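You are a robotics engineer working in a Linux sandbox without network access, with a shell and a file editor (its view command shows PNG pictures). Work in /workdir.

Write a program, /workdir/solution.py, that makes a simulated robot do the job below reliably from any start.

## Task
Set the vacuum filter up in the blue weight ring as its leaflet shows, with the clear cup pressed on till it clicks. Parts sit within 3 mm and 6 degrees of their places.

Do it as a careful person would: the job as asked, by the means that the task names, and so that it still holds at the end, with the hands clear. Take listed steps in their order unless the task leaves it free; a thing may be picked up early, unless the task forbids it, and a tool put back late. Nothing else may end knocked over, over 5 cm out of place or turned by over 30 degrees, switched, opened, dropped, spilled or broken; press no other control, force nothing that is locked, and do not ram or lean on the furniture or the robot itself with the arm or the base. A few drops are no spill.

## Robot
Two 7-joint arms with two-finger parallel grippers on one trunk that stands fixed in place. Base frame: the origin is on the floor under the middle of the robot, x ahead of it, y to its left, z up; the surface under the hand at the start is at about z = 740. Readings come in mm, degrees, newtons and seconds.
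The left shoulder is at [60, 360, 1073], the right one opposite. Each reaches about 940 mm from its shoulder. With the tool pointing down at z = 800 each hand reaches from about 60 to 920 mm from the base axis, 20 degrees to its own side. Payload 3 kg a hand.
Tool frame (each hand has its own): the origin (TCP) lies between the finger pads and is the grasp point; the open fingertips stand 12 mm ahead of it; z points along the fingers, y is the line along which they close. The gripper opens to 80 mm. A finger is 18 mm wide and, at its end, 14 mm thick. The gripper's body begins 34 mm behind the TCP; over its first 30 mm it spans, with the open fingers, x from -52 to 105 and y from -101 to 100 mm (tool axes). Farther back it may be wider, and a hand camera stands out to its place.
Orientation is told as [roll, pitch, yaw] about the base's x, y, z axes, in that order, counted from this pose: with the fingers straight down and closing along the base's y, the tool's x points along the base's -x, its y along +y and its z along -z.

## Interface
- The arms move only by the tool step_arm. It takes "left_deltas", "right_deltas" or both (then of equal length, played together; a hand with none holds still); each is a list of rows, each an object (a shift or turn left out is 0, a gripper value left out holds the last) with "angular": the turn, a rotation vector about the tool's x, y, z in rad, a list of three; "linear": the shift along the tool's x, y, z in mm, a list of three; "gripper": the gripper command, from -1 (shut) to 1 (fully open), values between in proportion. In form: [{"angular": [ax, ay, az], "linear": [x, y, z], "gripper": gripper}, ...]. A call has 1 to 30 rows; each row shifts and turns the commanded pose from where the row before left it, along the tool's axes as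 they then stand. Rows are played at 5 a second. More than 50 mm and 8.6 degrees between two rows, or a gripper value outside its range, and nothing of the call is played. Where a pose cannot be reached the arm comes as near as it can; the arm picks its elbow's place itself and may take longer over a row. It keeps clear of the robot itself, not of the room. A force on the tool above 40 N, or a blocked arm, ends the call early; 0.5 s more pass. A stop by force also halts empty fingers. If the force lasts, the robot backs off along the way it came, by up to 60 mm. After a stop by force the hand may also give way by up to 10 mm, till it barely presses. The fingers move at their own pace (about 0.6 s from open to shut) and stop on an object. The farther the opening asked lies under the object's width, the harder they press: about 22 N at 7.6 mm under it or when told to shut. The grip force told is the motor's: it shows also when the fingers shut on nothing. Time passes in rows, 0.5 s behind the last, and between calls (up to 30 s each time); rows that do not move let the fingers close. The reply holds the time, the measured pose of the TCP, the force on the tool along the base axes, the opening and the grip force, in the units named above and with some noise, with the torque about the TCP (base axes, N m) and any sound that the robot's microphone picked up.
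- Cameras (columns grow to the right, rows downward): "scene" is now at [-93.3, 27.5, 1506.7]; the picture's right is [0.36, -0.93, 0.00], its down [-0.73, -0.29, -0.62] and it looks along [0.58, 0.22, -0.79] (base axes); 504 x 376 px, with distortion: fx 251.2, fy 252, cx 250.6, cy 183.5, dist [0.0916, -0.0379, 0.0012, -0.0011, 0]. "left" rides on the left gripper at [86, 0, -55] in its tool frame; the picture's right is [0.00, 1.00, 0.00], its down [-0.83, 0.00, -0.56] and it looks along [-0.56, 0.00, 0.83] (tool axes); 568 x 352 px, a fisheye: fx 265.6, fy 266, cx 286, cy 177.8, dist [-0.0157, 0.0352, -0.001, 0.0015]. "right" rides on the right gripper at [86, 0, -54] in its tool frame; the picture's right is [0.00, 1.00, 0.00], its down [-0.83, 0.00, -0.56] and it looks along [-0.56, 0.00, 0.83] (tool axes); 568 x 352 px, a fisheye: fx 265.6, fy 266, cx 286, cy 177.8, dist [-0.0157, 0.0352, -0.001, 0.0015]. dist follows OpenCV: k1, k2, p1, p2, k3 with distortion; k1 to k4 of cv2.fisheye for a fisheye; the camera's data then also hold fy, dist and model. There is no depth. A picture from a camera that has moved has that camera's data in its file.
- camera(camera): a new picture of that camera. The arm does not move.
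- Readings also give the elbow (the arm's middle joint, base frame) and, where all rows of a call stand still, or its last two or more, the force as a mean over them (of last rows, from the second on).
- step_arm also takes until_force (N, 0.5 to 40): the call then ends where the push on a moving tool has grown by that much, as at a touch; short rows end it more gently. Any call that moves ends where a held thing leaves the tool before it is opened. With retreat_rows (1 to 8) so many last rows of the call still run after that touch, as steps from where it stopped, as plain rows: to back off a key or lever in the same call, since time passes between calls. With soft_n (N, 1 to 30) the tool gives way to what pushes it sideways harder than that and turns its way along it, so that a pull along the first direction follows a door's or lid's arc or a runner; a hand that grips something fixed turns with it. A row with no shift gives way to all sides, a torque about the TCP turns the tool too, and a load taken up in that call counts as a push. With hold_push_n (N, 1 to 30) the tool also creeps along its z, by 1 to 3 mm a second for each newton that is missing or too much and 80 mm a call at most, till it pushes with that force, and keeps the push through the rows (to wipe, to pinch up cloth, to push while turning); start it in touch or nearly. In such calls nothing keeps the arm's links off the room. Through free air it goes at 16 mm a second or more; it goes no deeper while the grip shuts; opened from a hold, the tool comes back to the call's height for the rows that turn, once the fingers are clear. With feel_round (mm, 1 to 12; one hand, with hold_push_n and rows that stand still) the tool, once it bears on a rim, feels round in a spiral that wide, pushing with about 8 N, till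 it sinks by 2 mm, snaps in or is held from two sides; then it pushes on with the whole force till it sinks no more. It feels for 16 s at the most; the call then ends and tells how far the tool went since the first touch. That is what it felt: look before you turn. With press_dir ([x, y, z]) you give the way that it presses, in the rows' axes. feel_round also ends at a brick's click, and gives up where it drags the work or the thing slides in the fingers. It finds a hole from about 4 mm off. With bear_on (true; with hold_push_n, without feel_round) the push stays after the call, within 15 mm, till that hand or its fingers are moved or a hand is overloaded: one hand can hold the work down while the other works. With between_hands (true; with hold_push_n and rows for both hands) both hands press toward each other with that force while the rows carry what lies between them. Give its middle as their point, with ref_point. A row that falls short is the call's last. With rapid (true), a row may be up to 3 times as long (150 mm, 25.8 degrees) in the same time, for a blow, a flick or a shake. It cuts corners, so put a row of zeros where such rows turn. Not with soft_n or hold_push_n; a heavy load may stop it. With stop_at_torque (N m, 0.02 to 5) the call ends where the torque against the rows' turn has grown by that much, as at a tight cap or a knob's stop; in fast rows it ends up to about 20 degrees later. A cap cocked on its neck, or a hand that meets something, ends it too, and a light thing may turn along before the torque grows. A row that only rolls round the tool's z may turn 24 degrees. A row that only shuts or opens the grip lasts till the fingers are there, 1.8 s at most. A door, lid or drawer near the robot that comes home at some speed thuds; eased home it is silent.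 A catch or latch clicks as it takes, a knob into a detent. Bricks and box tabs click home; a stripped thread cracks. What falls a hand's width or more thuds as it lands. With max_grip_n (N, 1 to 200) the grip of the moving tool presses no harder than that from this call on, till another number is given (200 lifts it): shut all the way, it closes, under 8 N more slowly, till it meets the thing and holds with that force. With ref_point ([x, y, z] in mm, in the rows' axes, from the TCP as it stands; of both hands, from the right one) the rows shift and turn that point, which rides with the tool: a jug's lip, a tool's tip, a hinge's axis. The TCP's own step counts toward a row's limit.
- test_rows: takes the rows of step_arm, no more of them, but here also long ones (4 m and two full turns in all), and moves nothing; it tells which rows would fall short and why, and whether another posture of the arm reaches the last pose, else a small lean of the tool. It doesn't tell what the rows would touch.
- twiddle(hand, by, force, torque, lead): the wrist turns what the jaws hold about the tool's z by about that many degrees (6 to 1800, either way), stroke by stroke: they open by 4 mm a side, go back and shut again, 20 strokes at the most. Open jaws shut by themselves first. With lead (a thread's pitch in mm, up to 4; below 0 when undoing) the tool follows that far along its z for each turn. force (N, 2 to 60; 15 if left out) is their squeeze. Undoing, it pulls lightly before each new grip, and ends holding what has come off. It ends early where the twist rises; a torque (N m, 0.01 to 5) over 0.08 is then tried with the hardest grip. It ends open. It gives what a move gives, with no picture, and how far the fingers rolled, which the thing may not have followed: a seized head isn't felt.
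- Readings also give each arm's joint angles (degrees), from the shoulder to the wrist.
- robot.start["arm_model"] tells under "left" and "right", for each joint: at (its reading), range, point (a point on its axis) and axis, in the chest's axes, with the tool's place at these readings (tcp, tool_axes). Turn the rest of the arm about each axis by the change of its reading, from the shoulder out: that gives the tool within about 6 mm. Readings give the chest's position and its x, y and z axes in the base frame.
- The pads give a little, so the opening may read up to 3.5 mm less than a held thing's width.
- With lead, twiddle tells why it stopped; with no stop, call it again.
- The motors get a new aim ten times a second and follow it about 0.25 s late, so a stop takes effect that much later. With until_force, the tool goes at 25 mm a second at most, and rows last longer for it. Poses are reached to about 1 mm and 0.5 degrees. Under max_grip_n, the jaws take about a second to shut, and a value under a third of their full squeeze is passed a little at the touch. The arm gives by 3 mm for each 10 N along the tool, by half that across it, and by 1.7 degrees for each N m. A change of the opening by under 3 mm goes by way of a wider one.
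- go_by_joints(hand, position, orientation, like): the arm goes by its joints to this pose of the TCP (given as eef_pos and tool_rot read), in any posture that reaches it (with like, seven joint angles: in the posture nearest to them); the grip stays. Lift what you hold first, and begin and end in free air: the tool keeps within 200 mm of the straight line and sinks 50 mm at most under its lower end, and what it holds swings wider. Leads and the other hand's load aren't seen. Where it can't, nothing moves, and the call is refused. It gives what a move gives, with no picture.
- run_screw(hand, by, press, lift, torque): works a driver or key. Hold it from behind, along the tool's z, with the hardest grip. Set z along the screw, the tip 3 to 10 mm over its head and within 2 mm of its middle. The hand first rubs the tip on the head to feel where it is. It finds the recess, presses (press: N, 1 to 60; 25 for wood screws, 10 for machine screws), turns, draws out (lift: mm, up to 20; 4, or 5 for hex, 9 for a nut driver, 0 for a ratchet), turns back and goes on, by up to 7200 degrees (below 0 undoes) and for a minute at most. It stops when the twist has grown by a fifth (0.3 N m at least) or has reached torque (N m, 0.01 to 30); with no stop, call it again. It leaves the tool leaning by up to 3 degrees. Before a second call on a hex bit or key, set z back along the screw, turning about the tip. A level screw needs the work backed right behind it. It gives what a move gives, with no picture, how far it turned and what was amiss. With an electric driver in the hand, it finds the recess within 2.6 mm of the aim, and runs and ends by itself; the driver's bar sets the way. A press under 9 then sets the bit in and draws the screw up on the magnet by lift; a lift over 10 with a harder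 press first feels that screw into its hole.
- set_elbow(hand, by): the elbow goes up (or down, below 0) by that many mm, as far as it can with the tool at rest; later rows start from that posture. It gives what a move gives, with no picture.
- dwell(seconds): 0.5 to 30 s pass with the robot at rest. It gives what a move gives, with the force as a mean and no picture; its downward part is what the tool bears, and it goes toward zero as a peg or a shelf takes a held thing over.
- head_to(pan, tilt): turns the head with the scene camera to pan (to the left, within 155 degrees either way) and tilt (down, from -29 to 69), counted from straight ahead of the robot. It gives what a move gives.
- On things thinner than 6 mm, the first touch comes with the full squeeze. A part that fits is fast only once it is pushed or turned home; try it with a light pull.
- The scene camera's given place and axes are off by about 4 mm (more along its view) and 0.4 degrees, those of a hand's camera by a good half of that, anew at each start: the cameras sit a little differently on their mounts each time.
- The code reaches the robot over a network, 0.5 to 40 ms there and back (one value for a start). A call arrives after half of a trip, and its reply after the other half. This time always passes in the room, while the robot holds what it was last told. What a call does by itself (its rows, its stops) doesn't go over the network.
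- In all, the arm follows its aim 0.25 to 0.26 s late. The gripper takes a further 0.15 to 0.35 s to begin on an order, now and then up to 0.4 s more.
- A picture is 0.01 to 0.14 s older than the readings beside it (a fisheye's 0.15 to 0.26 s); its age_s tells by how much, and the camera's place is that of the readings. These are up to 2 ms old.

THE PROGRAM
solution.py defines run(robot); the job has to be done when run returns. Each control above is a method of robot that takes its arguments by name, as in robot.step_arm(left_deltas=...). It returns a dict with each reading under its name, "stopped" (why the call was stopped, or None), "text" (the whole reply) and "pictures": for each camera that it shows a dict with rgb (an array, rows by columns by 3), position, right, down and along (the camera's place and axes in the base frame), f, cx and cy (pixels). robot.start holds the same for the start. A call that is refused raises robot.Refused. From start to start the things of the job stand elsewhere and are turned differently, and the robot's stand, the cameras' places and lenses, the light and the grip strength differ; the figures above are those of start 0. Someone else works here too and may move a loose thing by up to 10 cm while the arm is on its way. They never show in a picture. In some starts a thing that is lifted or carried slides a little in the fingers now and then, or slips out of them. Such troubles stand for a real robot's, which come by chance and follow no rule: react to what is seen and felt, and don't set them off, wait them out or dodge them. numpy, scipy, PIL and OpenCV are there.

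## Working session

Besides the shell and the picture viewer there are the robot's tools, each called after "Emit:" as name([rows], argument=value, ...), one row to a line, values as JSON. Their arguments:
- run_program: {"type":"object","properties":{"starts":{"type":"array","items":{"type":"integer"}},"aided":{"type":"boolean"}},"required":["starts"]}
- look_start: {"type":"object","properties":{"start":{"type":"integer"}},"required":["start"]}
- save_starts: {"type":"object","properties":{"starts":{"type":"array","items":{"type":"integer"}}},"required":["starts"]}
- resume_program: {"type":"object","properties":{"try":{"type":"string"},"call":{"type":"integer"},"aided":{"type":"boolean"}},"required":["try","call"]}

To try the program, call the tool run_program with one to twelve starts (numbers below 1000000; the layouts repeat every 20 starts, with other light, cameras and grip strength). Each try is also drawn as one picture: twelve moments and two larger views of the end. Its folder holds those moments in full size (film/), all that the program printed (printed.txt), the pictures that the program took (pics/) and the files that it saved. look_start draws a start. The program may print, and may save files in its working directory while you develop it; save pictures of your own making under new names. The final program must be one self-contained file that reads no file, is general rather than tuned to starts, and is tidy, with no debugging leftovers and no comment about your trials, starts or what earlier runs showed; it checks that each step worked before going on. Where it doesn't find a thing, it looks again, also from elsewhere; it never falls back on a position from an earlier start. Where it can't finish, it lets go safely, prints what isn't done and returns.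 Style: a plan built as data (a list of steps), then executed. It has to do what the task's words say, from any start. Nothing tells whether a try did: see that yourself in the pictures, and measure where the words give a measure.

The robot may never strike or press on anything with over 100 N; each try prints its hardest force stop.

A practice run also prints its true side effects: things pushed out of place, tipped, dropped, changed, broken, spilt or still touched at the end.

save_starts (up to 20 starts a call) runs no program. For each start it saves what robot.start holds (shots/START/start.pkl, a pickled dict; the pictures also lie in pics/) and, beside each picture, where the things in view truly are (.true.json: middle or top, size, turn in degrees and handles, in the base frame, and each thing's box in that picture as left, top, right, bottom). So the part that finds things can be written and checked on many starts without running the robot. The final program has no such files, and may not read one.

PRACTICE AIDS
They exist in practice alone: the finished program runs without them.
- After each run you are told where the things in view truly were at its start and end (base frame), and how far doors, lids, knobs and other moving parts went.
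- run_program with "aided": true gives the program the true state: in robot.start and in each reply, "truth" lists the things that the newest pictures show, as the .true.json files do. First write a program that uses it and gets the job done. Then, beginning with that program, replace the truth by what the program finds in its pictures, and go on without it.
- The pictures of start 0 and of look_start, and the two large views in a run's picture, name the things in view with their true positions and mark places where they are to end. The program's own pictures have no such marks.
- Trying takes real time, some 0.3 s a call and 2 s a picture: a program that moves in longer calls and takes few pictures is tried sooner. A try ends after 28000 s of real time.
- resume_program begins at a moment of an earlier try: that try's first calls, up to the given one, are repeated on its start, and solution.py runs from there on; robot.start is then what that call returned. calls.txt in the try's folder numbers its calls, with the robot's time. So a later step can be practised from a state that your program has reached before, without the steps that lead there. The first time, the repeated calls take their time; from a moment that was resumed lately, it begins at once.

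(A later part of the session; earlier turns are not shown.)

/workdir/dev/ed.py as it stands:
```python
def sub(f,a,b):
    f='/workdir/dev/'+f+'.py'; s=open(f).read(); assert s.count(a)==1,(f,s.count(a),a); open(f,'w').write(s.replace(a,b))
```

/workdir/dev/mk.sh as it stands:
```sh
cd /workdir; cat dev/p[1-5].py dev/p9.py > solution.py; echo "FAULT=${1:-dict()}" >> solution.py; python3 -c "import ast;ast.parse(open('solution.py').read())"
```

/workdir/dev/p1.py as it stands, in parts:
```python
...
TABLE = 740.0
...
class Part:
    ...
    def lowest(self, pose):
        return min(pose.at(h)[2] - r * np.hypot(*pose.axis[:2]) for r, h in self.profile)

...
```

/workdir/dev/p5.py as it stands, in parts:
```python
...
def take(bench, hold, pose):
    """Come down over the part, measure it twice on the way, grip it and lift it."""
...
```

```bash
cd /workdir; sed -n 361,710p dev/p5.py; cat dev/p9.py
```

```text
    part, options = hold.part, []
    for pitch, drop in product(range(-70, 71, 10), (0, 8)):
        pose = resting(part, (0, 0), tool_axes([0, pitch, 0]) @ hold.local.frame).shifted(drop * UP)
        if hold.arm.over_table(*hold.tool(pose.shifted(-4 * UP * (not part.flat))), hold.opening):
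            rest = part.settles(pose.tilt)
            options.append((rest + abs(pose.tilt - rest) / 2 + drop, pose))
    return sorted(options, key=lambda option: option[0])


def direct_holds(bench, step, pose):
    """Options (cost, arm, tcp, axes, hold, pose) with which the part can go straight to its place."""
    part, options = step.part, []
    most = 20 if part.flat else 60
    for lean, arm in product(sorted(range(-most, most + 1, 10), key=abs), bench.arms):
        penalty = (6 * lean / most) ** 2 / (1 + pose.tilt / 10)
        for ahead, hold in ways_to_hold(arm, part, part.grips[0], lean):
            if penalty + ahead < min((option[0] for option in options), default=np.inf) + 2:
                takes = ways_to_take(bench, hold, pose)
                after = min(option[0] for option in ways_to_seat(bench, step, hold, 30)) if takes else np.inf
                options += [(cost + ahead + penalty + after, arm, tcp, axes, hold, spun)
                            for cost, tcp, axes, spun in takes if after < 60]
    return options


def righting_holds(bench, part, pose):
    """Options (cost, arm, tcp, axes, hold, pose) with which the part can be put down as upright as may be."""
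    options = []
    for lean, arm, band in product([0] if part.flat else range(-180, 180, 10), bench.arms, part.grips):
        for ahead, hold in ways_to_hold(arm, part, band, lean):
            takes = ways_to_take(bench, hold, pose)
            for after, _ in ways_to_release(hold)[:1] if takes else ():
                options += [(cost + ahead + after, arm, tcp, axes, hold, spun) for cost, tcp, axes, spun in takes]
    return options


def rough_holds(bench, part, pose):
    """Options (cost, arm, tcp, axes, hold, pose) with which a lying part can at least be taken somewhere else."""
    options, middle = [], part.middle(pose)
    for arm, pitch, yaw in product(bench.arms, (-20, -10, 0, 15, 30), range(0, 360, 15)) if pose.tilt > 20 else ():
        axes = tool_axes([0, pitch, yaw])
        across = (part.hull(pose) - middle) @ axes[:, 1]
        tcp = np.r_[middle[:2], max(middle[2], TABLE + 17)] + (across.min() + across.max()) / 2 * axes[:, 1]
        hold = Hold(arm, part, np.ptp(across), Pose((pose.foot - tcp) @ axes, axes.T @ pose.frame), rough=True)
        cost = bench.strain(arm, tcp, axes, hold.opening, [(part, pose)]) if hold.width < 68 else np.inf
        if cost < MOST_STRAIN:
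            options.append((cost + pose.tilt + 30, arm, tcp, axes, hold, pose))
    return options


def choose_hold(bench, step):
    """The best hold on the part, and the part's pose as that hold counts it; or None."""
    part, pose = step.part, step.part.plain(bench.places[step.part])
    fallen = part.settles(pose.tilt) != part.tilts[0]
    option = bench.best_reachable([option for option in direct_holds(bench, step, pose) if option[0] < 30 or not fallen])
    DIRECT = option is not None
    option = option or bench.best_reachable(righting_holds(bench, part, pose) + rough_holds(bench, part, pose))
    if option: note('grasp', part, None, 'direct_holds' if DIRECT else 'rough_holds' if option[4].rough else 'righting_holds', option[1].side, 'cost %.1f' % option[0], tool_angles(option[3]).round(), 'lean %.0f' % angle_between(option[4].local.axis, -UP), round(option[4].width, 1))
    return option and option[4:]


def take(bench, hold, pose):
    """Come down over the part, measure it twice on the way, grip it and lift it."""
    part = hold.part
    arm, views = hold.arm, []
    tcp, axes = hold.tool(pose)
    bench.reached_for.append((tcp, axes))
    bench.astray.add(part)
    clear = part.hull(pose)[:, 2].max() + 8 - arm.fingers(tcp, axes, 0)[:, 2].min()
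    bench.travel(arm, tcp + (clear + 45) * UP, axes)
    for rise in (clear + 45, clear):
        arm.descend(hold.tool(pose)[0] + rise * UP, axes, within=2)
        views.append(arm.look())
        fit = refit(part, views[-1:], pose, bench.others(part))
        note('look', part, fit)
        if fit.points > 40 and fit.support < part.sure:
            raise Setback(f'the {part.name} is no longer where it was')
        fit = refit(part, views, pose, bench.others(part))
        pose = Pose(fit.pose.foot, pose.frame if pose.tilt < 0.01 else fit.pose.frame)
    tcp, axes = hold.tool(pose)
    arm.open(hold.opening)
    arm.move(tcp + clear * UP, axes, 20, within=0.8)
    arm.descend(tcp, axes, within=0.6)
    arm.close()
    hold.set_pose(pose)
    if hold.rough:
        hold.width = max(arm.gap, 10)
    else:
        hold.local.foot[1] = 0
    if not hold.is_firm():
        note('gap', part, None, arm.gap)
        raise Setback(f'the fingers did not get hold of the {part.name}')
    bench.hold = hold
    bench.astray.remove(part)
    del bench.places[part]
    arm.move(arm.tcp + (20 + part.stem) * UP, axes, 12)


def measure_hold(bench, view, trust):
    """See how the part sits in the fingers: it may have slid down, shifted or turned.

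    With trust, a slide is preferred unless the picture clearly shows more.
    """
    hold = bench.hold
    if not hold.is_firm():
        raise Setback(f'the {hold.part.name} has slipped')
    pose, others, (x, y, z) = hold.pose(), bench.others(hold.part), hold.arm.axes.T
    slid = fit_pose(hold.part, [view], pose.shifted(-3 * UP), [3.5 * UP], others=others)
    free = fit_pose(hold.part, [view], slid.pose, [x, 0.7 * y, 2 * z], [4 * y, 1.5 * x], hold.arm.tcp, others)
    moved = np.linalg.norm((free.pose.foot - slid.pose.foot)[:2]) > 1.5 or angle_between(free.pose.axis, pose.axis) > 3
    fit = free if not trust or (moved and free.support > slid.support + 0.1) else slid
    note('slid', hold.part, slid, 'by', slid.pose.foot - pose.foot, hold=pose)
    note('free', hold.part, free, 'by', free.pose.foot - slid.pose.foot, 'USED' * (fit is free))
    if fit.support > hold.part.sure:
        hold.set_pose(fit.pose)


def let_go(bench):
    """Open the hand and lift it clear; the part counts as astray till it has been seen."""
    hold, bench.hold = bench.hold, None
    bench.lose(hold.part, hold.pose())
    hold.arm.open(hold.opening)
    hold.arm.move(hold.arm.tcp + 55 * UP, step=15)


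def set_aside(bench):
    """Put the held part down on a free spot, as upright as the hand allows."""
    hold, options = bench.hold, []
    for (crowding, spot), (cost, pose) in product(bench.free_spots(hold.arm), ways_to_release(hold)[:12]):
        for heading in range(0, 360, 20):
            spin = leaning(0, heading)
            tool = hold.tool(Pose(spin @ pose.foot + [*spot, 0], spin @ pose.frame))
            strain = bench.strain(hold.arm, *tool, hold.opening) + bench.staleness(*tool)
            options.append((crowding + cost + strain, hold.arm, *tool))
    option = bench.best_reachable(options)
    if option is None:
        raise Setback(f'there is no room to put the {hold.part.name} down')
    _, arm, tcp, axes = option
    note('aside', hold.part, None, tcp, 'tilt %.0f' % hold.pose(tcp, axes).tilt, tool_angles(axes).round(), option[0])
    bench.travel(arm, tcp + 25 * UP, axes)
    arm.feel(tcp - 2 * UP, axes, 3)
    let_go(bench)


def make_room(bench, part):
    """Put the nearest of the loose parts that stand around this one somewhere else."""
    middle = part.middle(bench.places[part])
    gaps = {other: np.linalg.norm(other.middle(pose) - middle) - other.radius for other, pose in bench.places.items()
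            if other is not part and other not in bench.stack and other.lowest(pose) < TABLE + 3}
    for other in sorted((other for other in gaps if gaps[other] < 110), key=gaps.get):
        option = bench.best_reachable(righting_holds(bench, other, other.plain(bench.places[other])))
        if option:
            note('aside', other, None, 'to make room', option[0])
            bench.astray.add(part)
            take(bench, *option[4:])
            set_aside(bench)
            return
    raise Setback(f'no hand gets at the {part.name}')


def seating_pose(bench, step, axes):
    """The tool's pose, near those axes, with the held part upright in its place.

    The fingers do not fit into the base, so a plate is let go with the fingertips on the base's rim.
    """
    hold, seat = bench.hold, bench.seat(step).foot
    axis = axes @ hold.local.axis
    axes = turn(angle_between(axis, UP) * unit(np.cross(axis, UP))) @ axes
    toward_ring = np.clip(bench.places[RING].foot - seat, -0.5, 0.5) * [1, 1, 0]
    tcp = seat + toward_ring - axes @ hold.local.foot
    if step.part.flat:
        tcp[2] += max(0, bench.places[BASE].at(BASE.height)[2] - hold.arm.fingers(tcp, axes, hold.width)[:, 2].min())
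    return tcp, axes


def lower_into_place(bench, step, axes, trust, nudge):
    """Line the part up over its seat, nudged along the line of sight, and feel it down; return whether it went in."""
    part, arm = step.part, bench.hold.arm
    entry = 0 if part.flat else bench.top() - bench.seat(step).foot[2]
    tcp, axes = seating_pose(bench, step, axes)
    bench.travel(arm, tcp + (entry + 22) * UP, axes)
    view = arm.look()
    measure_hold(bench, view, trust)
    fit = fit_pose(step.onto, [view], bench.places[step.onto], sideways(1.5), others=bench.others(step.onto))
    note('target', step.onto, fit)
    if fit.points > 40:
        if fit.support < 0.75 * step.onto.sure:
            raise Setback(f'the {step.onto.name} is no longer where it was')
        bench.places[step.onto] = fit.pose
    tcp, axes = seating_pose(bench, step, axes)
    tcp += nudge * np.cross(axes[:, 1], UP)
    arm.move(tcp + (entry + 4) * UP, axes, 10, within=0.5)
    touched = entry > 12 and arm.feel(tcp + 5 * UP, axes, step.push, 4)
    if entry > 12 and not touched:
        arm.move(tcp + 5 * UP, axes, within=0.5)
    touched = touched or arm.feel(tcp - 6 * UP, axes, step.push, 3)
    if touched and step.clicks and not bench.link.clicks:
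        arm.feel(arm.tcp - 8 * UP, axes, 15, 2)
    note('down', part, None, 'off', arm.tcp - tcp, touched, 'clicks', bench.link.clicks, 'force', bench.link.readings[arm.side + '_ft_force'])
    if step.clicks and bench.link.clicks:
        return True
    if touched and arm.tcp[2] - tcp[2] > 2.5 and not part.flat:
        measure_hold(bench, arm.look(), trust)
        tcp, axes = seating_pose(bench, step, axes)
    return touched and arm.tcp[2] - tcp[2] < 2.5


def accept(bench, step, views):
    """Check that the part sits right, from more sides if the views leave a doubt, and count it as done."""
    if not ((views and check_seated(bench, step, views))
            or check_seated(bench, step, look_at(bench, bench.seat(step).foot, step.part.height + 70, 2))):
        raise Setback(f'the {step.part.name} does not sit right')
    bench.astray.discard(step.part)
    bench.stack.append(step.part)


def set_in_place(bench, step):
    """Bring the held part to its seat, let go and check; if the hold does not allow that, put it down for a new one."""
    arm = bench.hold.arm
    option = bench.best_reachable([(cost + (angle_between(axes[:, 1], arm.axes[:, 1]) / 100) ** 2, arm, tcp, axes)
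                                   for cost, arm, tcp, axes in ways_to_seat(bench, step, bench.hold) if cost < 80])
    if option is None or bench.hold.failures > 1:
        set_aside(bench)
        return
    bench.link.clicks = 0
    for trust, nudge in ((True, 0), (False, 0), (False, 1.7), (False, -1.7)):
        if lower_into_place(bench, step, option[3], trust, nudge):
            let_go(bench)
            accept(bench, step, [arm.look()])
            return
        arm.move(arm.tcp + 20 * UP, step=10)
    bench.hold.failures += 1
    raise Setback(f'the {step.part.name} does not go into its place')


def centre_plate(bench, step):
    """Sweep a plate that rests on the base's rim into the recess, closing the fingers just over the rim, both ways."""
    plate, rim = step.part, bench.places[BASE].at(BASE.height)
    off, tcp = plate.middle(bench.places[plate]) - rim, rim + (Arm.FINGERTIP + 2) * UP
    close = [(BASE, bench.places[BASE]), (plate, bench.seat(step))]
    bench.astray.add(plate)
    for quarter in (90, 0):
        frames = [tool_axes([0, 0, np.degrees(np.arctan2(off[1], off[0])) + quarter + half]) for half in (0, 180)]
        option = bench.best_reachable([(bench.strain(arm, tcp, axes, 80, close), arm, tcp, axes)
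                                       for arm in bench.arms for axes in frames])
        note('centre', plate, None, off, option and option[0])
        if option:
            _, arm, _, axes = option
            bench.travel(arm, tcp + 25 * UP, axes)
            arm.open(80)
            arm.descend(tcp, axes, within=0.5)
            arm.play([{'gripper': gap / 40 - 1} for gap in np.linspace(75, 2 * plate.radius + 0.5, 8)] + [STILL] * 2)
            arm.open(80)
            arm.move(tcp + 45 * UP, axes, 15)
    accept(bench, step, [])


def regroup(bench):
    """After a setback: note what has slipped, lift the hands clear and see what still stands."""
    if bench.hold and not bench.hold.is_firm():
        part, pose = bench.hold.part, bench.hold.pose()
        bench.lose(part, resting(part, part.middle(pose)[:2], pose.frame))
        bench.hold = None
    for arm in bench.arms:
        if arm.tcp[2] < SAFE_HEIGHT - 20:
            if not bench.holds(arm):
                arm.open(arm.gap + 16)
            arm.play(arm.rows([(arm.tcp + 60 * UP, arm.axes)], 15))
        if not bench.holds(arm):
            arm.open(80)
    if bench.surveyed:
        check_stack(bench)


# -------------------------------------------------------------------------------------- the plan

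@dataclass(frozen=True)
class Step:
    part: Part
    onto: Part
    seat: float             # height of the part's foot over the foot of the part that it goes onto
    push: float             # force with which it is set down
    clicks: bool = False
    covered: bool = False   # hidden by the next part, and safe as long as the one under it is


PLAN = (
    Step(FLASK, onto=RING, seat=8, push=5),
    Step(BUNG, onto=FLASK, seat=90, push=6),
    Step(BASE, onto=BUNG, seat=-7, push=6),
    Step(SIEVE, onto=BASE, seat=53, push=3, covered=True),
    Step(DISC, onto=BASE, seat=57, push=3),
    Step(CUP, onto=BASE, seat=51, push=12, clicks=True),
    Step(LID, onto=CUP, seat=61, push=4),
)
SPARE_ROUNDS = 24
REPEATS = 3


def advance(bench):
    """Do what the first open step of the plan needs next."""
    step = PLAN[len(bench.stack) - 1]
    part = step.part
    if bench.hold and bench.hold.part is not part:
        set_aside(bench)
    for lost in [step for step in PLAN if step.part in bench.astray]:
        find(bench, lost)
    if not bench.hold:
        pose, seat = bench.places[part], bench.seat(step)
        if is_seated(bench, step, pose) and (bench.link.clicks or not step.clicks):
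            bench.places[part] = upright(pose.foot, seat.foot[2])
            bench.stack.append(part)
            return
        if part.flat and np.linalg.norm(part.middle(pose) - seat.foot) < part.radius:
            centre_plate(bench, step)
            return
        chosen = choose_hold(bench, step)
        if chosen is None:
            make_room(bench, part)
            return
        take(bench, *chosen)
    set_in_place(bench, step)


def run(robot):
    bench, setbacks = Bench(robot), []
    for _ in range(len(PLAN) + SPARE_ROUNDS):
        try:
            if setbacks:
                regroup(bench)
            if not bench.surveyed:
                survey(bench)
            advance(bench)
            setbacks = []
        except Setback as setback:
            print('Setback:', setback)
            note('setback', None, None, setback)
            setbacks.append(str(setback))
        if len(bench.stack) > len(PLAN) or any(setbacks.count(text) >= REPEATS for text in setbacks):
            break
    for arm in bench.arms:
        try:
            if bench.holds(arm):
                set_aside(bench)
            bench.withdraw(arm)
        except Setback as setback:
            print('Setback:', setback)
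    undone = [step.part.name for step in PLAN if step.part not in bench.stack]
    print('Not in place: ' + ', '.join(undone) if undone else 'The vacuum filter is set up.')


# ---- development harness
import pickle, traceback, zlib
np.set_printoptions(precision=1, suppress=True, linewidth=200)
TN={'flask weight ring':RING,'side-arm flask':FLASK,'rubber bung':BUNG,'funnel base':BASE,'sieve plate':SIEVE,'filter disc':DISC,'funnel cup':CUP,'funnel lid':LID}
DEV=dict(truth={},log=[],calls=0,t=0,notes=[],count=None,done=set(),bench=None,rng=None)
NF=[]
def out(*a): NF.append(' '.join(str(x) for x in a))
class Spy:
    def __init__(s,robot): s._r=robot; s.start=robot.start; s.Refused=robot.Refused
    def __getattr__(s,name):
        f=getattr(s._r,name)
        def g(**k):
            b=DEV['bench']; r=None
            if name=='step_arm' and DEV['count'] is not None and b.hold and 'until_force' not in k:
                key=b.hold.arm.side+'_deltas'; rows=k.get(key,[])
                for i,row in enumerate(rows):
                    DEV['count']-=np.linalg.norm(row.get('linear',[0,0,0]))
                    if DEV['count']<0:
                        DEV['count']=None
                        if i: f(**{key:rows[:i]})
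                        r=f(**{key:[dict(row,gripper=min(1,(b.hold.width+16)/40-1))]+[STILL]*4}); out('   INJECT drop',b.hold.part.name,r.get(b.hold.arm.side+'_eef_pos'),[l for l in r['text'].split('\n') if 'heard' in l])
                        r=dict(f(**{key:[{'gripper':-1},STILL]}),stopped='the held thing left the tool'); break
            if r is None: r=f(**k)
            DEV['calls']+=1; DEV['t']=r.get('time_s',DEV['t'])
            t=r.get('truth')
            if t is not None and name=='camera':
                t=t.get('things',t) if isinstance(t,dict) else t
                DEV['all']=t; DEV['truth']={TN[q['name']]:q for q in t if q['name'] in TN}
            hd=[l for l in r.get('text','').split('\n') if 'heard' in l]
            if hd or (r.get('stopped') and 'as much as was asked' not in str(r['stopped'])): out('   [call %d t %.0f]'%(DEV['calls'],DEV['t']),hd,str(r.get('stopped'))[:70],r.get('left_eef_pos'),r.get('right_eef_pos'))
            return r
        return g
_look=Arm.look
def look(s):
    v=_look(s); DEV['log'].append(dict(tag='',hand=s.side,pic=dict(v.lens),pos=v.tcp,rot=s.link.readings[s.side+'_tool_rot'],gap=v.gap,truth=DEV.get('all',[]),error=s.camera.error.copy(),table=s.camera.table_rgb,call=DEV['calls'],notes=[],places={p.name:(q.foot,q.frame) for p,q in DEV['bench'].places.items()})); return v
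Arm.look=look
_init=Bench.__init__
def init(s,robot): DEV['bench']=s; _init(s,robot)
Bench.__init__=init
_close=Arm.close
def close(s):
    _close(s); b=DEV['bench']; part=PLAN[len(b.stack)-1].part; rng=DEV['rng']; DEV['count']=None
    if part not in DEV['done'] and rng.random()<FAULT.get('drop',{}).get(part.name,0):
        DEV['done'].add(part); near=np.linalg.norm(s.tcp[:2]-b.places[RING].foot[:2]); rise=max(0,b.top()+30+(s.tcp[2]-b.places[part].foot[2])-s.tcp[2])
        lo,hi=FAULT.get('where',(0,1)); DEV['count']=10+rng.uniform(lo,hi)*(near+rise)
Arm.close=close
_let_go=let_go
def let_go(bench):
    h=bench.hold; rng=DEV['rng']; DEV['count']=None
    if FAULT.get('offset') and h.part.name in FAULT['offset'] and ('off',h.part) not in DEV['done']:
        DEV['done'].add(('off',h.part)); d=rng.uniform(*FAULT['offset'][h.part.name]); a=rng.uniform(0,6.28); t=h.arm.tcp+[d*np.cos(a),d*np.sin(a),0]
        h.arm.move(h.arm.tcp+2*UP); h.arm.move(t+2*UP,within=.4); h.arm.feel(t-3*UP,h.arm.axes,3)
        out('   INJECT offset',h.part.name,(h.pose().foot-bench.places[BASE].foot),'tool',(h.pose().foot-bench.places[BASE].foot)@h.arm.axes)
    _let_go(bench)
def note(tag,part,fit,*more,hold=None):
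    o='%4d v%-3d %-8s %-11s'%(DEV['calls'],len(DEV['log'])-1,tag,part.name if part else '')
    t=DEV['truth'].get(part)
    if fit is not None:
        o+=' sup %.2f/%d foot %s tilt %.1f'%(fit.support,fit.points,fit.pose.foot,fit.pose.tilt)
        if t:
            c=np.array(t['centre'],float)
            if part is FLASK: a=np.radians(t['yaw']); c[:2]-=2.5*np.array([np.cos(a),np.sin(a)])
            o+=' err %s ttilt %s'%(fit.pose.at(part.height/2)-c,t['tilt'])
            if hold is not None: o+=' holderr %s'%(hold.at(part.height/2)-c)
            if tag=='placed': o+=' true %s'%c
        if DEV['log']: DEV['log'][-1]['notes'].append((tag,part.name,fit.pose.foot,fit.pose.frame,None if hold is None else (hold.foot,hold.frame)))
    out(o,*more)
_run=run
def run(robot):
    DEV['rng']=np.random.default_rng(zlib.crc32(robot.start['pictures']['scene']['rgb'].tobytes())+FAULT.get('seed',0))
    try: _run(Spy(robot))
    except Exception: out(traceback.format_exc()); print(traceback.format_exc().splitlines()[-1][:150])
    open('notes.txt','w').write('\n'.join(NF)+'\n')
    pickle.dump(DEV['log'],open('log.pkl','wb'))
```

```bash
cd /workdir/dev; cp -r . /tmp/dev_backup_$(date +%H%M) 2>/dev/null; mkdir -p v3; cp p[1-5].py p9.py v3/; cat ed.py; python3 - <<'EOF'
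from ed import sub
sub('p1',"sure=0.45, proof=(0.52, 0.1))","sure=0.45, proof=(0.52, 0.05))")
sub('p5',"""        self.reached_for = []   # the tool poses in which a hand has gone for a part
""","""        self.reached_for = []   # the tool poses in which a hand has gone for a part
        self.moved_aside = []   # the parts that were put elsewhere to make room
""")
sub('p5',"""            if other is not part and other not in bench.stack and other.lowest(pose) < TABLE + 3}
""","""            if other not in [part] + bench.stack + bench.moved_aside and other.lowest(pose) < TABLE + 3}
""")
sub('p5',"""            bench.astray.add(part)
            take(bench, *option[4:])
""","""            bench.astray.add(part)
            bench.moved_aside.append(other)
            take(bench, *option[4:])
""")
EOF
cd ..; sh dev/mk.sh; ls runs | tail -5; ls shots | head -30; ls data | head
```

```text
def sub(f,a,b):
    f='/workdir/dev/'+f+'.py'; s=open(f).read(); assert s.count(a)==1,(f,s.count(a),a); open(f,'w').write(s.replace(a,b))
028_start67
029_start44
029_start46
029_start49
029_start52
0
1
10
11
12
13
14
15
16
17
18
19
2
3
4
5
6
7
8
9
20.pkl
21.pkl
22.pkl
23.pkl
24.pkl
25.pkl
26.pkl
27.pkl
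28.pkl
29.pkl
```

View /workdir/start0/pics/000_scene.png

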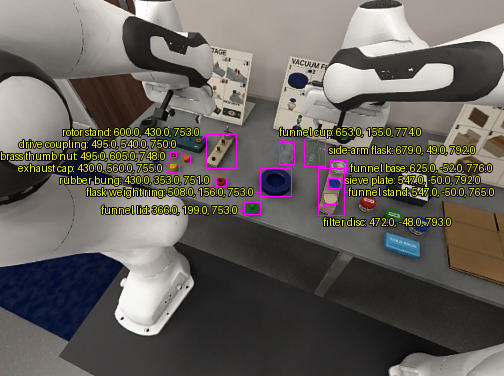

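Emit:
run_program(starts=[103,114,117,111,113,106,116,118,100,101], aided=true)

```text
start 103: the program ran to its end; ended at 432 s after 295 calls; force stops 0; side effects: none; picture: runs/030_start103/film.png
truly, at the start (base frame, mm): flask weight ring middle [542.0, -41.0, 753.0], turned -71.0 degrees; side-arm flask middle [427.0, 104.0, 792.0], turned 29.0 degrees; rubber bung middle [421.0, -87.0, 751.0], turned -22.0 degrees; funnel base middle [592.0, -214.0, 776.0], turned -98.0 degrees; sieve plate middle [515.0, -203.0, 792.0], turned -98.0 degrees; filter disc middle [441.0, -193.0, 793.0], turned -98.0 degrees; funnel lid middle [320.0, 135.0, 753.0], turned -162.0 degrees; funnel cup middle [318.0, -93.0, 774.0], turned 64.0 degrees; slotted rotor middle [574.0, 280.0, 782.0], turned -90.0 degrees; pump vane middle [522.0, 280.0, 771.0], turned -90.0 degrees; pump vane middle [475.0, 280.0, 771.0], turned -90.0 degrees; shipping label middle [515.0, -450.0, 815.0], turned -90.0 degrees; rotor stand middle [500.0, 280.0, 753.0], turned -90.0 degrees; exhaust poppet middle [426.0, 280.0, 757.0], turned -90.0 degrees; label feeder middle [541.0, -450.0, 777.0], turned -90.0 degrees; vacuum filter leaflet middle [754.0, -11.0, 873.0], turned -85.0 degrees
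truly, at the end (base frame, mm): flask weight ring middle [542.0, -41.0, 753.0], turned -71.0 degrees; side-arm flask middle [544.0, -40.0, 800.0], turned 18.0 degrees; rubber bung middle [542.0, -42.0, 849.0], turned -24.0 degrees; funnel base middle [542.0, -42.0, 861.0], turned -88.0 degrees; filter disc middle [542.0, -42.0, 891.0], turned -68.0 degrees; funnel lid middle [542.0, -42.0, 956.0], turned -172.0 degrees; funnel cup middle [542.0, -42.0, 916.0], turned 74.0 degrees; shipping label middle [515.0, -450.0, 815.0], turned -90.0 degrees; heads jar middle [390.0, -485.0, 761.0], turned -90.0 degrees; brass thumb nut middle [395.0, 515.0, 748.0], turned -90.0 degrees; inlet strainer middle [330.0, 490.0, 752.0], turned -90.0 degrees; brass thumb nut middle [395.0, 455.0, 748.0], turned -90.0 degrees; main jar middle [390.0, -405.0, 761.0], turned -90.0 degrees; exhaust cap middle [330.0, 410.0, 755.0], turned -90.0 degrees; pump block middle [490.0, 470.0, 775.0], turned -90.0 degrees; cold pack middle [305.0, -440.0, 751.0], turned -90.0 degrees
truly, parts that move: brown carton left wall turns from 90 (shut) to 0 (open) degrees: 2 at the start, 2 to 2 on the way, 2 at the end
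The vacuum filter is set up.

start 114: the program ran to its end; ended at 441 s after 294 calls; force stops 0; side effects: none; picture: runs/030_start114/film.png
truly, at the start (base frame, mm): flask weight ring middle [401.0, -110.0, 753.0], turned -115.0 degrees; side-arm flask middle [469.0, 47.0, 792.0], turned 129.0 degrees; rubber bung middle [571.0, -142.0, 751.0], turned -53.0 degrees; funnel base middle [473.0, -267.0, 776.0], turned -81.0 degrees; sieve plate middle [396.0, -278.0, 792.0], turned -81.0 degrees; filter disc middle [322.0, -289.0, 793.0], turned -81.0 degrees; funnel lid middle [648.0, 132.0, 753.0], turned 49.0 degrees; funnel cup middle [329.0, 52.0, 774.0], turned -17.0 degrees; shipping label middle [515.0, -500.0, 815.0], turned -90.0 degrees; label feeder middle [541.0, -500.0, 777.0], turned -90.0 degrees; slotted rotor middle [574.0, 230.0, 782.0], turned -90.0 degrees; pump vane middle [522.0, 230.0, 771.0], turned -90.0 degrees; tails jar middle [420.0, -375.0, 761.0], turned -90.0 degrees; main jar middle [390.0, -455.0, 761.0], turned -90.0 degrees; pump vane middle [475.0, 230.0, 771.0], turned -90.0 degrees; heads jar middle [390.0, -535.0, 761.0], turned -90.0 degrees
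truly, at the end (base frame, mm): flask weight ring middle [401.0, -110.0, 753.0], turned -115.0 degrees; side-arm flask middle [400.0, -108.0, 800.0], turned 119.0 degrees; rubber bung middle [402.0, -110.0, 849.0], turned -73.0 degrees; funnel base middle [402.0, -109.0, 861.0], turned -72.0 degrees; filter disc middle [402.0, -110.0, 891.0], turned -61.0 degrees; funnel lid middle [401.0, -110.0, 956.0], turned 38.0 degrees; funnel cup middle [402.0, -109.0, 916.0], turned -17.0 degrees; shipping label middle [515.0, -500.0, 815.0], turned -90.0 degrees; heads jar middle [390.0, -535.0, 761.0], turned -90.0 degrees; main jar middle [390.0, -455.0, 761.0], turned -90.0 degrees; brass thumb nut middle [395.0, 465.0, 748.0], turned -90.0 degrees; cold pack middle [305.0, -490.0, 751.0], turned -90.0 degrees; inlet strainer middle [330.0, 440.0, 752.0], turned -90.0 degrees; label feeder middle [541.0, -500.0, 777.0], turned -90.0 degrees; tails jar middle [420.0, -375.0, 761.0], turned -90.0 degrees; stator cover middle [370.0, 580.0, 750.0], turned -90.0 degrees
truly, parts that move: brown carton left wall turns from 90 (shut) to 0 (open) degrees: 2 at the start, 2 to 2 on the way, 2 at the end
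The vacuum filter is set up.

start 117: the program ran to its end; ended at 544 s after 348 calls; force stops 0; side effects: none; picture: runs/030_start117/film.png
truly, at the start (base frame, mm): flask weight ring middle [433.0, 89.0, 753.0], turned -173.0 degrees; side-arm flask middle [579.0, 52.0, 792.0], turned -61.0 degrees; rubber bung middle [600.0, 172.0, 751.0], turned 132.0 degrees; funnel base middle [527.0, -232.0, 776.0], turned -111.0 degrees; sieve plate middle [454.0, -204.0, 792.0], turned -111.0 degrees; filter disc middle [384.0, -177.0, 793.0], turned -111.0 degrees; funnel lid middle [307.0, 30.0, 753.0], turned 175.0 degrees; funnel cup middle [369.0, -56.0, 774.0], turned -104.0 degrees; vacuum filter leaflet middle [788.0, -56.0, 873.0], turned -90.0 degrees; slotted rotor middle [574.0, 280.0, 782.0], turned -90.0 degrees; pump vane middle [522.0, 280.0, 771.0], turned -90.0 degrees; pump vane middle [475.0, 280.0, 771.0], turned -90.0 degrees; rotor stand middle [500.0, 280.0, 753.0], turned -90.0 degrees; funnel stand middle [454.0, -204.0, 765.0], turned -111.0 degrees; exhaust poppet middle [426.0, 280.0, 757.0], turned -90.0 degrees; rotary vane stage leaflet middle [779.0, 470.0, 873.0], turned -90.0 degrees
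truly, at the end (base frame, mm): flask weight ring middle [433.0, 89.0, 753.0], turned -173.0 degrees; side-arm flask middle [433.0, 86.0, 800.0], turned -61.0 degrees; rubber bung middle [432.0, 89.0, 849.0], turned 144.0 degrees; funnel base middle [432.0, 88.0, 861.0], turned -62.0 degrees; sieve plate middle [432.0, 89.0, 886.0], turned -91.0 degrees; filter disc middle [433.0, 88.0, 891.0], turned -102.0 degrees; funnel lid middle [432.0, 88.0, 956.0], turned 164.0 degrees; funnel cup middle [432.0, 88.0, 916.0], turned -117.0 degrees; shipping label middle [515.0, -450.0, 815.0], turned -90.0 degrees; heads jar middle [390.0, -485.0, 761.0], turned -90.0 degrees; inlet strainer middle [330.0, 490.0, 752.0], turned -90.0 degrees; brass thumb nut middle [395.0, 515.0, 748.0], turned -90.0 degrees; main jar middle [390.0, -405.0, 761.0], turned -90.0 degrees; brass thumb nut middle [395.0, 455.0, 748.0], turned -90.0 degrees; exhaust cap middle [330.0, 410.0, 755.0], turned -90.0 degrees; cold pack middle [305.0, -440.0, 751.0], turned -90.0 degrees
truly, parts that move: brown carton left wall turns from 90 (shut) to 0 (open) degrees: 2 at the start, 2 to 2 on the way, 2 at the end; brown carton left bottom flap turns from 90 (shut) to 0 (open) degrees: 0 at the start, 0 to 0 on the way, 0 at the end
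Setback: the right hand has lost what it held
The vacuum filter is set up.

start 111: the program ran to its end; ended at 418 s after 279 calls; force stops 0; side effects: none; picture: runs/030_start111/film.png
truly, at the start (base frame, mm): flask weight ring middle [408.0, 111.0, 753.0], turned -57.0 degrees; side-arm flask middle [375.0, -57.0, 792.0], turned -52.0 degrees; rubber bung middle [402.0, 264.0, 751.0], turned -93.0 degrees; funnel base middle [532.0, -175.0, 776.0], turned -80.0 degrees; sieve plate middle [455.0, -188.0, 792.0], turned -80.0 degrees; filter disc middle [382.0, -201.0, 793.0], turned -80.0 degrees; funnel lid middle [569.0, 127.0, 753.0], turned -116.0 degrees; funnel cup middle [552.0, -79.0, 774.0], turned 45.0 degrees; pump vane middle [522.0, 330.0, 771.0], turned -90.0 degrees; pump vane middle [475.0, 330.0, 771.0], turned -90.0 degrees; slotted rotor middle [574.0, 330.0, 782.0], turned -90.0 degrees; exhaust poppet middle [426.0, 330.0, 757.0], turned -90.0 degrees; rotor stand middle [500.0, 330.0, 753.0], turned -90.0 degrees; funnel stand middle [455.0, -188.0, 765.0], turned -80.0 degrees; drive coupling middle [395.0, 440.0, 750.0], turned -90.0 degrees; tails jar middle [420.0, -275.0, 761.0], turned -90.0 degrees
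truly, at the end (base frame, mm): flask weight ring middle [408.0, 111.0, 753.0], turned -57.0 degrees; side-arm flask middle [411.0, 110.0, 800.0], turned -42.0 degrees; rubber bung middle [409.0, 112.0, 849.0], turned -55.0 degrees; funnel base middle [409.0, 112.0, 861.0], turned -60.0 degrees; filter disc middle [409.0, 112.0, 891.0], turned -60.0 degrees; funnel lid middle [409.0, 113.0, 956.0], turned -126.0 degrees; funnel cup middle [409.0, 112.0, 916.0], turned 45.0 degrees; shipping label middle [515.0, -400.0, 815.0], turned -90.0 degrees; heads jar middle [390.0, -435.0, 761.0], turned -90.0 degrees; exhaust cap middle [330.0, 460.0, 755.0], turned -90.0 degrees; brass thumb nut middle [395.0, 505.0, 748.0], turned -90.0 degrees; inlet strainer middle [330.0, 540.0, 752.0], turned -90.0 degrees; drive coupling middle [395.0, 440.0, 750.0], turned -90.0 degrees; brass thumb nut middle [395.0, 565.0, 748.0], turned -90.0 degrees; brown carton left wall middle [415.0, -595.0, 748.0], turned to 2.0 degrees (shut 90.0, open 0.0); brown carton left bottom flap middle [328.0, -595.0, 748.0], turned to 0.0 degrees (shut 90.0, open 0.0)
truly, parts that move: brown carton left wall turns from 90 (shut) to 0 (open) degrees: 2 at the start, 2 to 2 on the way, 2 at the end; brown carton left bottom flap turns from 90 (shut) to 0 (open) degrees: 0 at the start, 0 to 0 on the way, 0 at the end; brown carton front bottom flap turns from 90 (shut) to 0 (open) degrees: 0 at the start, 0 to 0 on the way, 0 at the end
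The vacuum filter is set up.

start 113: the program ran to its end; ended at 414 s after 282 calls; force stops 0; side effects: none; picture: runs/030_start113/film.png
truly, at the start (base frame, mm): flask weight ring middle [455.0, -70.0, 753.0], turned 12.0 degrees; side-arm flask middle [632.0, 77.0, 792.0], turned 152.0 degrees; rubber bung middle [445.0, 158.0, 751.0], turned 124.0 degrees; funnel base middle [530.0, -224.0, 776.0], turned -68.0 degrees; sieve plate middle [458.0, -253.0, 792.0], turned -68.0 degrees; filter disc middle [388.0, -281.0, 793.0], turned -68.0 degrees; funnel lid middle [612.0, -89.0, 753.0], turned -106.0 degrees; funnel cup middle [658.0, -188.0, 774.0], turned -53.0 degrees; pump vane middle [525.0, 230.0, 771.0], turned -90.0 degrees; pump vane middle [572.0, 230.0, 771.0], turned -90.0 degrees; slotted rotor middle [624.0, 230.0, 782.0], turned -90.0 degrees; exhaust poppet middle [476.0, 230.0, 757.0], turned -90.0 degrees; rotor stand middle [550.0, 230.0, 753.0], turned -90.0 degrees; shipping label middle [565.0, -500.0, 815.0], turned -90.0 degrees; drive coupling middle [445.0, 340.0, 750.0], turned -90.0 degrees; tails jar middle [470.0, -375.0, 761.0], turned -90.0 degrees
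truly, at the end (base frame, mm): flask weight ring middle [455.0, -70.0, 753.0], turned 12.0 degrees; side-arm flask middle [453.0, -67.0, 800.0], turned 141.0 degrees; rubber bung middle [455.0, -70.0, 849.0], turned 105.0 degrees; funnel base middle [455.0, -70.0, 861.0], turned -68.0 degrees; sieve plate middle [454.0, -70.0, 886.0], turned 1.0 degrees; filter disc middle [455.0, -70.0, 891.0], turned -37.0 degrees; funnel lid middle [455.0, -69.0, 956.0], turned -96.0 degrees; funnel cup middle [455.0, -70.0, 916.0], turned -43.0 degrees; shipping label middle [565.0, -500.0, 815.0], turned -90.0 degrees; heads jar middle [440.0, -535.0, 761.0], turned -90.0 degrees; main jar middle [440.0, -455.0, 761.0], turned -90.0 degrees; cold pack middle [355.0, -490.0, 751.0], turned -90.0 degrees; inlet strainer middle [380.0, 440.0, 752.0], turned -90.0 degrees; brass thumb nut middle [445.0, 465.0, 748.0], turned -90.0 degrees; stator cover middle [420.0, 580.0, 750.0], turned -90.0 degrees; brass thumb nut middle [445.0, 405.0, 748.0], turned -90.0 degrees
truly, parts that move: brown carton left bottom flap turns from 90 (shut) to 0 (open) degrees: 0 at the start, 0 to 0 on the way, 0 at the end
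The vacuum filter is set up.

start 106: the program ran to its end; ended at 402 s after 274 calls; force stops 0; side effects: none; picture: runs/030_start106/film.png
truly, at the start (base frame, mm): flask weight ring middle [615.0, -116.0, 753.0], turned -98.0 degrees; side-arm flask middle [491.0, -196.0, 792.0], turned 82.0 degrees; rubber bung middle [735.0, -180.0, 751.0], turned 161.0 degrees; funnel base middle [753.0, -292.0, 776.0], turned -96.0 degrees; sieve plate middle [676.0, -284.0, 792.0], turned -96.0 degrees; filter disc middle [601.0, -275.0, 793.0], turned -96.0 degrees; funnel lid middle [533.0, 54.0, 753.0], turned -136.0 degrees; funnel cup middle [747.0, -18.0, 774.0], turned -97.0 degrees; tails jar middle [570.0, -375.0, 761.0], turned -90.0 degrees; exhaust poppet middle [576.0, 230.0, 757.0], turned -90.0 degrees; pump vane middle [625.0, 230.0, 771.0], turned -90.0 degrees; main jar middle [540.0, -455.0, 761.0], turned -90.0 degrees; pump vane middle [672.0, 230.0, 771.0], turned -90.0 degrees; shipping label middle [665.0, -500.0, 815.0], turned -90.0 degrees; funnel stand middle [676.0, -284.0, 765.0], turned -96.0 degrees; rotor stand middle [650.0, 230.0, 753.0], turned -90.0 degrees
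truly, at the end (base frame, mm): flask weight ring middle [615.0, -116.0, 753.0], turned -98.0 degrees; side-arm flask middle [615.0, -113.0, 800.0], turned 82.0 degrees; rubber bung middle [615.0, -115.0, 849.0], turned 112.0 degrees; funnel base middle [615.0, -115.0, 861.0], turned -111.0 degrees; sieve plate middle [616.0, -115.0, 886.0], turned -56.0 degrees; filter disc middle [615.0, -115.0, 891.0], turned -25.0 degrees; funnel lid middle [615.0, -116.0, 956.0], turned -145.0 degrees; funnel cup middle [615.0, -115.0, 916.0], turned -96.0 degrees; cold pack middle [455.0, -490.0, 751.0], turned -90.0 degrees; inlet strainer middle [480.0, 440.0, 752.0], turned -90.0 degrees; heads jar middle [540.0, -535.0, 761.0], turned -90.0 degrees; main jar middle [540.0, -455.0, 761.0], turned -90.0 degrees; exhaust cap middle [480.0, 360.0, 755.0], turned -90.0 degrees; brass thumb nut middle [545.0, 465.0, 748.0], turned -90.0 degrees; stator cover middle [520.0, 580.0, 750.0], turned -90.0 degrees; brass thumb nut middle [545.0, 405.0, 748.0], turned -90.0 degrees
truly, parts that move: brown carton left bottom flap turns from 90 (shut) to 0 (open) degrees: 0 at the start, 0 to 0 on the way, 0 at the end; brown carton front bottom flap turns from 90 (shut) to 0 (open) degrees: 0 at the start, 0 to 0 on the way, 0 at the end
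The vacuum filter is set up.

start 116: the program ran to its end; ended at 427 s after 297 calls; force stops 0; side effects: none; picture: runs/030_start116/film.png
truly, at the start (base frame, mm): flask weight ring middle [490.0, -22.0, 753.0], turned 172.0 degrees; side-arm flask middle [542.0, 134.0, 792.0], turned 24.0 degrees; rubber bung middle [429.0, 179.0, 751.0], turned 55.0 degrees; funnel base middle [447.0, -208.0, 776.0], turned -84.0 degrees; sieve plate middle [370.0, -217.0, 792.0], turned -84.0 degrees; filter disc middle [295.0, -225.0, 793.0], turned -84.0 degrees; funnel lid middle [374.0, 98.0, 753.0], turned -149.0 degrees; funnel cup middle [312.0, -58.0, 774.0], turned -150.0 degrees; slotted rotor middle [574.0, 280.0, 782.0], turned -90.0 degrees; tails jar middle [420.0, -325.0, 761.0], turned -90.0 degrees; shipping label middle [515.0, -450.0, 815.0], turned -90.0 degrees; funnel stand middle [370.0, -217.0, 765.0], turned -84.0 degrees; pump vane middle [522.0, 280.0, 771.0], turned -90.0 degrees; pump vane middle [475.0, 280.0, 771.0], turned -90.0 degrees; label feeder middle [541.0, -450.0, 777.0], turned -90.0 degrees; rotor stand middle [500.0, 280.0, 753.0], turned -90.0 degrees
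truly, at the end (base frame, mm): flask weight ring middle [490.0, -22.0, 753.0], turned 172.0 degrees; side-arm flask middle [492.0, -22.0, 800.0], turned 14.0 degrees; rubber bung middle [490.0, -22.0, 849.0], turned 28.0 degrees; funnel base middle [490.0, -21.0, 861.0], turned -43.0 degrees; filter disc middle [491.0, -21.0, 891.0], turned -72.0 degrees; funnel lid middle [490.0, -21.0, 956.0], turned -149.0 degrees; funnel cup middle [490.0, -21.0, 916.0], turned -140.0 degrees; shipping label middle [515.0, -450.0, 815.0], turned -90.0 degrees; heads jar middle [390.0, -485.0, 761.0], turned -90.0 degrees; brass thumb nut middle [395.0, 515.0, 748.0], turned -90.0 degrees; inlet strainer middle [330.0, 490.0, 752.0], turned -90.0 degrees; brass thumb nut middle [395.0, 455.0, 748.0], turned -90.0 degrees; main jar middle [390.0, -405.0, 761.0], turned -90.0 degrees; exhaust cap middle [330.0, 410.0, 755.0], turned -90.0 degrees; cold pack middle [305.0, -440.0, 751.0], turned -90.0 degrees; pump block middle [490.0, 470.0, 775.0], turned -90.0 degrees
truly, parts that move: brown carton left wall turns from 90 (shut) to 0 (open) degrees: 2 at the start, 2 to 2 on the way, 2 at the end; brown carton left bottom flap turns from 90 (shut) to 0 (open) degrees: 0 at the start, 0 to 0 on the way, 0 at the end
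The vacuum filter is set up.

start 118: the program ran to its end; ended at 371 s after 259 calls; force stops 0; side effects: none; picture: runs/030_start118/film.png
truly, at the start (base frame, mm): flask weight ring middle [699.0, 90.0, 753.0], turned -107.0 degrees; side-arm flask middle [702.0, 303.0, 792.0], turned 68.0 degrees; rubber bung middle [535.0, 183.0, 751.0], turned 102.0 degrees; funnel base middle [656.0, -53.0, 776.0], turned -86.0 degrees; sieve plate middle [578.0, -58.0, 792.0], turned -86.0 degrees; filter disc middle [503.0, -63.0, 793.0], turned -86.0 degrees; funnel lid middle [470.0, 316.0, 753.0], turned -3.0 degrees; funnel cup middle [508.0, 42.0, 774.0], turned 149.0 degrees; shipping label middle [665.0, -300.0, 815.0], turned -90.0 degrees; tails jar middle [570.0, -175.0, 761.0], turned -90.0 degrees; main jar middle [540.0, -255.0, 761.0], turned -90.0 degrees; funnel stand middle [578.0, -58.0, 765.0], turned -86.0 degrees; label feeder middle [691.0, -300.0, 777.0], turned -90.0 degrees; heads jar middle [540.0, -335.0, 761.0], turned -90.0 degrees; cold pack middle [455.0, -290.0, 751.0], turned -90.0 degrees; exhaust poppet middle [576.0, 430.0, 757.0], turned -90.0 degrees
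truly, at the end (base frame, mm): flask weight ring middle [699.0, 90.0, 753.0], turned -107.0 degrees; side-arm flask middle [700.0, 93.0, 800.0], turned 58.0 degrees; rubber bung middle [699.0, 90.0, 849.0], turned 123.0 degrees; funnel base middle [699.0, 91.0, 861.0], turned -117.0 degrees; filter disc middle [698.0, 91.0, 891.0], turned -74.0 degrees; funnel lid middle [698.0, 90.0, 956.0], turned -13.0 degrees; funnel cup middle [699.0, 91.0, 916.0], turned 160.0 degrees; exhaust cap middle [480.0, 560.0, 755.0], turned -90.0 degrees; brown carton left bottom flap middle [478.0, -495.0, 748.0], turned to 0.0 degrees (shut 90.0, open 0.0); brown carton front bottom flap middle [474.0, -525.0, 742.0], turned to 0.0 degrees (shut 90.0, open 0.0); inlet strainer middle [480.0, 640.0, 752.0], turned -90.0 degrees; drive coupling middle [545.0, 540.0, 750.0], turned -90.0 degrees; brown carton left wall middle [565.0, -495.0, 748.0], turned to 2.0 degrees (shut 90.0, open 0.0); exhaust poppet middle [576.0, 430.0, 757.0], turned -90.0 degrees; brown carton back bottom flap middle [474.0, -675.0, 751.0], turned to 0.0 degrees (shut 90.0, open 0.0); brass thumb nut middle [545.0, 605.0, 748.0], turned -90.0 degrees
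truly, parts that move: brown carton left bottom flap turns from 90 (shut) to 0 (open) degrees: 0 at the start, 0 to 0 on the way, 0 at the end; brown carton front bottom flap turns from 90 (shut) to 0 (open) degrees: 0 at the start, 0 to 0 on the way, 0 at the end; brown carton left wall turns from 90 (shut) to 0 (open) degrees: 2 at the start, 2 to 2 on the way, 2 at the end; brown carton back bottom flap turns from 90 (shut) to 0 (open) degrees: 0 at the start, 0 to 0 on the way, 0 at the end
The vacuum filter is set up.

start 100: the program ran to its end; ended at 442 s after 303 calls; force stops 0; side effects: none; picture: runs/030_start100/film.png
truly, at the start (base frame, mm): flask weight ring middle [508.0, 156.0, 753.0], turned -25.0 degrees; side-arm flask middle [679.0, 49.0, 792.0], turned -92.0 degrees; rubber bung middle [430.0, 353.0, 751.0], turned -78.0 degrees; funnel base middle [625.0, -52.0, 776.0], turned -91.0 degrees; sieve plate middle [547.0, -50.0, 792.0], turned -91.0 degrees; filter disc middle [472.0, -48.0, 793.0], turned -91.0 degrees; funnel lid middle [366.0, 199.0, 753.0], turned 107.0 degrees; funnel cup middle [653.0, 155.0, 774.0], turned 59.0 degrees; funnel stand middle [547.0, -50.0, 765.0], turned -91.0 degrees; tails jar middle [520.0, -175.0, 761.0], turned -90.0 degrees; pump vane middle [575.0, 430.0, 771.0], turned -90.0 degrees; exhaust poppet middle [526.0, 430.0, 757.0], turned -90.0 degrees; pump vane middle [622.0, 430.0, 771.0], turned -90.0 degrees; slotted rotor middle [674.0, 430.0, 782.0], turned -90.0 degrees; rotor stand middle [600.0, 430.0, 753.0], turned -90.0 degrees; main jar middle [490.0, -255.0, 761.0], turned -90.0 degrees
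truly, at the end (base frame, mm): flask weight ring middle [508.0, 156.0, 753.0], turned -25.0 degrees; side-arm flask middle [507.0, 154.0, 800.0], turned -92.0 degrees; rubber bung middle [508.0, 157.0, 849.0], turned -103.0 degrees; funnel base middle [509.0, 156.0, 861.0], turned -81.0 degrees; sieve plate middle [508.0, 157.0, 886.0], turned -91.0 degrees; filter disc middle [509.0, 156.0, 891.0], turned -82.0 degrees; funnel lid middle [508.0, 156.0, 956.0], turned 117.0 degrees; funnel cup middle [509.0, 156.0, 916.0], turned 119.0 degrees; exhaust cap middle [430.0, 560.0, 755.0], turned -90.0 degrees; brown carton left bottom flap middle [428.0, -495.0, 748.0], turned to 0.0 degrees (shut 90.0, open 0.0); brown carton front bottom flap middle [424.0, -525.0, 742.0], turned to 0.0 degrees (shut 90.0, open 0.0); drive coupling middle [495.0, 540.0, 750.0], turned -90.0 degrees; exhaust poppet middle [526.0, 430.0, 757.0], turned -90.0 degrees; inlet strainer middle [430.0, 640.0, 752.0], turned -90.0 degrees; brown carton left wall middle [515.0, -495.0, 748.0], turned to 2.0 degrees (shut 90.0, open 0.0); brass thumb nut middle [495.0, 605.0, 748.0], turned -90.0 degrees
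truly, parts that move: brown carton left bottom flap turns from 90 (shut) to 0 (open) degrees: 0 at the start, 0 to 0 on the way, 0 at the end; brown carton front bottom flap turns from 90 (shut) to 0 (open) degrees: 0 at the start, 0 to 0 on the way, 0 at the end; brown carton left wall turns from 90 (shut) to 0 (open) degrees: 2 at the start, 2 to 2 on the way, 2 at the end; brown carton back bottom flap turns from 90 (shut) to 0 (open) degrees: 0 at the start, 0 to 0 on the way, 0 at the end; brown carton back wall turns from 90 (shut) to 0 (open) degrees: 178 at the start, 178 to 178 on the way, 178 at the end
The vacuum filter is set up.

start 101: the program ran to its end; ended at 433 s after 283 calls; force stops 0; side effects: none; picture: runs/030_start101/film.png
truly, at the start (base frame, mm): flask weight ring middle [515.0, -54.0, 753.0], turned 176.0 degrees; side-arm flask middle [415.0, 103.0, 792.0], turned -68.0 degrees; rubber bung middle [311.0, -136.0, 751.0], turned 44.0 degrees; funnel base middle [589.0, -205.0, 776.0], turned -73.0 degrees; sieve plate middle [515.0, -228.0, 792.0], turned -73.0 degrees; filter disc middle [443.0, -251.0, 793.0], turned -73.0 degrees; funnel lid middle [340.0, 205.0, 753.0], turned 132.0 degrees; funnel cup middle [332.0, -44.0, 774.0], turned -104.0 degrees; shipping label middle [515.0, -450.0, 815.0], turned -90.0 degrees; label feeder middle [541.0, -450.0, 777.0], turned -90.0 degrees; tails jar middle [420.0, -325.0, 761.0], turned -90.0 degrees; funnel stand middle [515.0, -228.0, 765.0], turned -73.0 degrees; slotted rotor middle [574.0, 280.0, 782.0], turned -90.0 degrees; main jar middle [390.0, -405.0, 761.0], turned -90.0 degrees; pump vane middle [522.0, 280.0, 771.0], turned -90.0 degrees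; pump vane middle [475.0, 280.0, 771.0], turned -90.0 degrees
truly, at the end (base frame, mm): flask weight ring middle [515.0, -54.0, 753.0], turned 176.0 degrees; side-arm flask middle [516.0, -57.0, 800.0], turned -78.0 degrees; rubber bung middle [515.0, -54.0, 849.0], turned -15.0 degrees; funnel base middle [515.0, -55.0, 861.0], turned -64.0 degrees; sieve plate middle [516.0, -54.0, 886.0], turned -3.0 degrees; filter disc middle [515.0, -55.0, 891.0], turned -4.0 degrees; funnel lid middle [515.0, -55.0, 956.0], turned 122.0 degrees; funnel cup middle [515.0, -55.0, 916.0], turned -114.0 degrees; shipping label middle [515.0, -450.0, 815.0], turned -90.0 degrees; heads jar middle [390.0, -485.0, 761.0], turned -90.0 degrees; main jar middle [390.0, -405.0, 761.0], turned -90.0 degrees; exhaust cap middle [330.0, 410.0, 755.0], turned -90.0 degrees; cold pack middle [305.0, -440.0, 751.0], turned -90.0 degrees; pump block middle [490.0, 470.0, 775.0], turned -90.0 degrees; label feeder middle [541.0, -450.0, 777.0], turned -90.0 degrees; tails jar middle [420.0, -325.0, 761.0], turned -90.0 degrees
truly, parts that move: brown carton left wall turns from 90 (shut) to 0 (open) degrees: 2 at the start, 2 to 2 on the way, 2 at the end; brown carton left bottom flap turns from 90 (shut) to 0 (open) degrees: 0 at the start, 0 to 0 on the way, 0 at the end
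The vacuum filter is set up.
```

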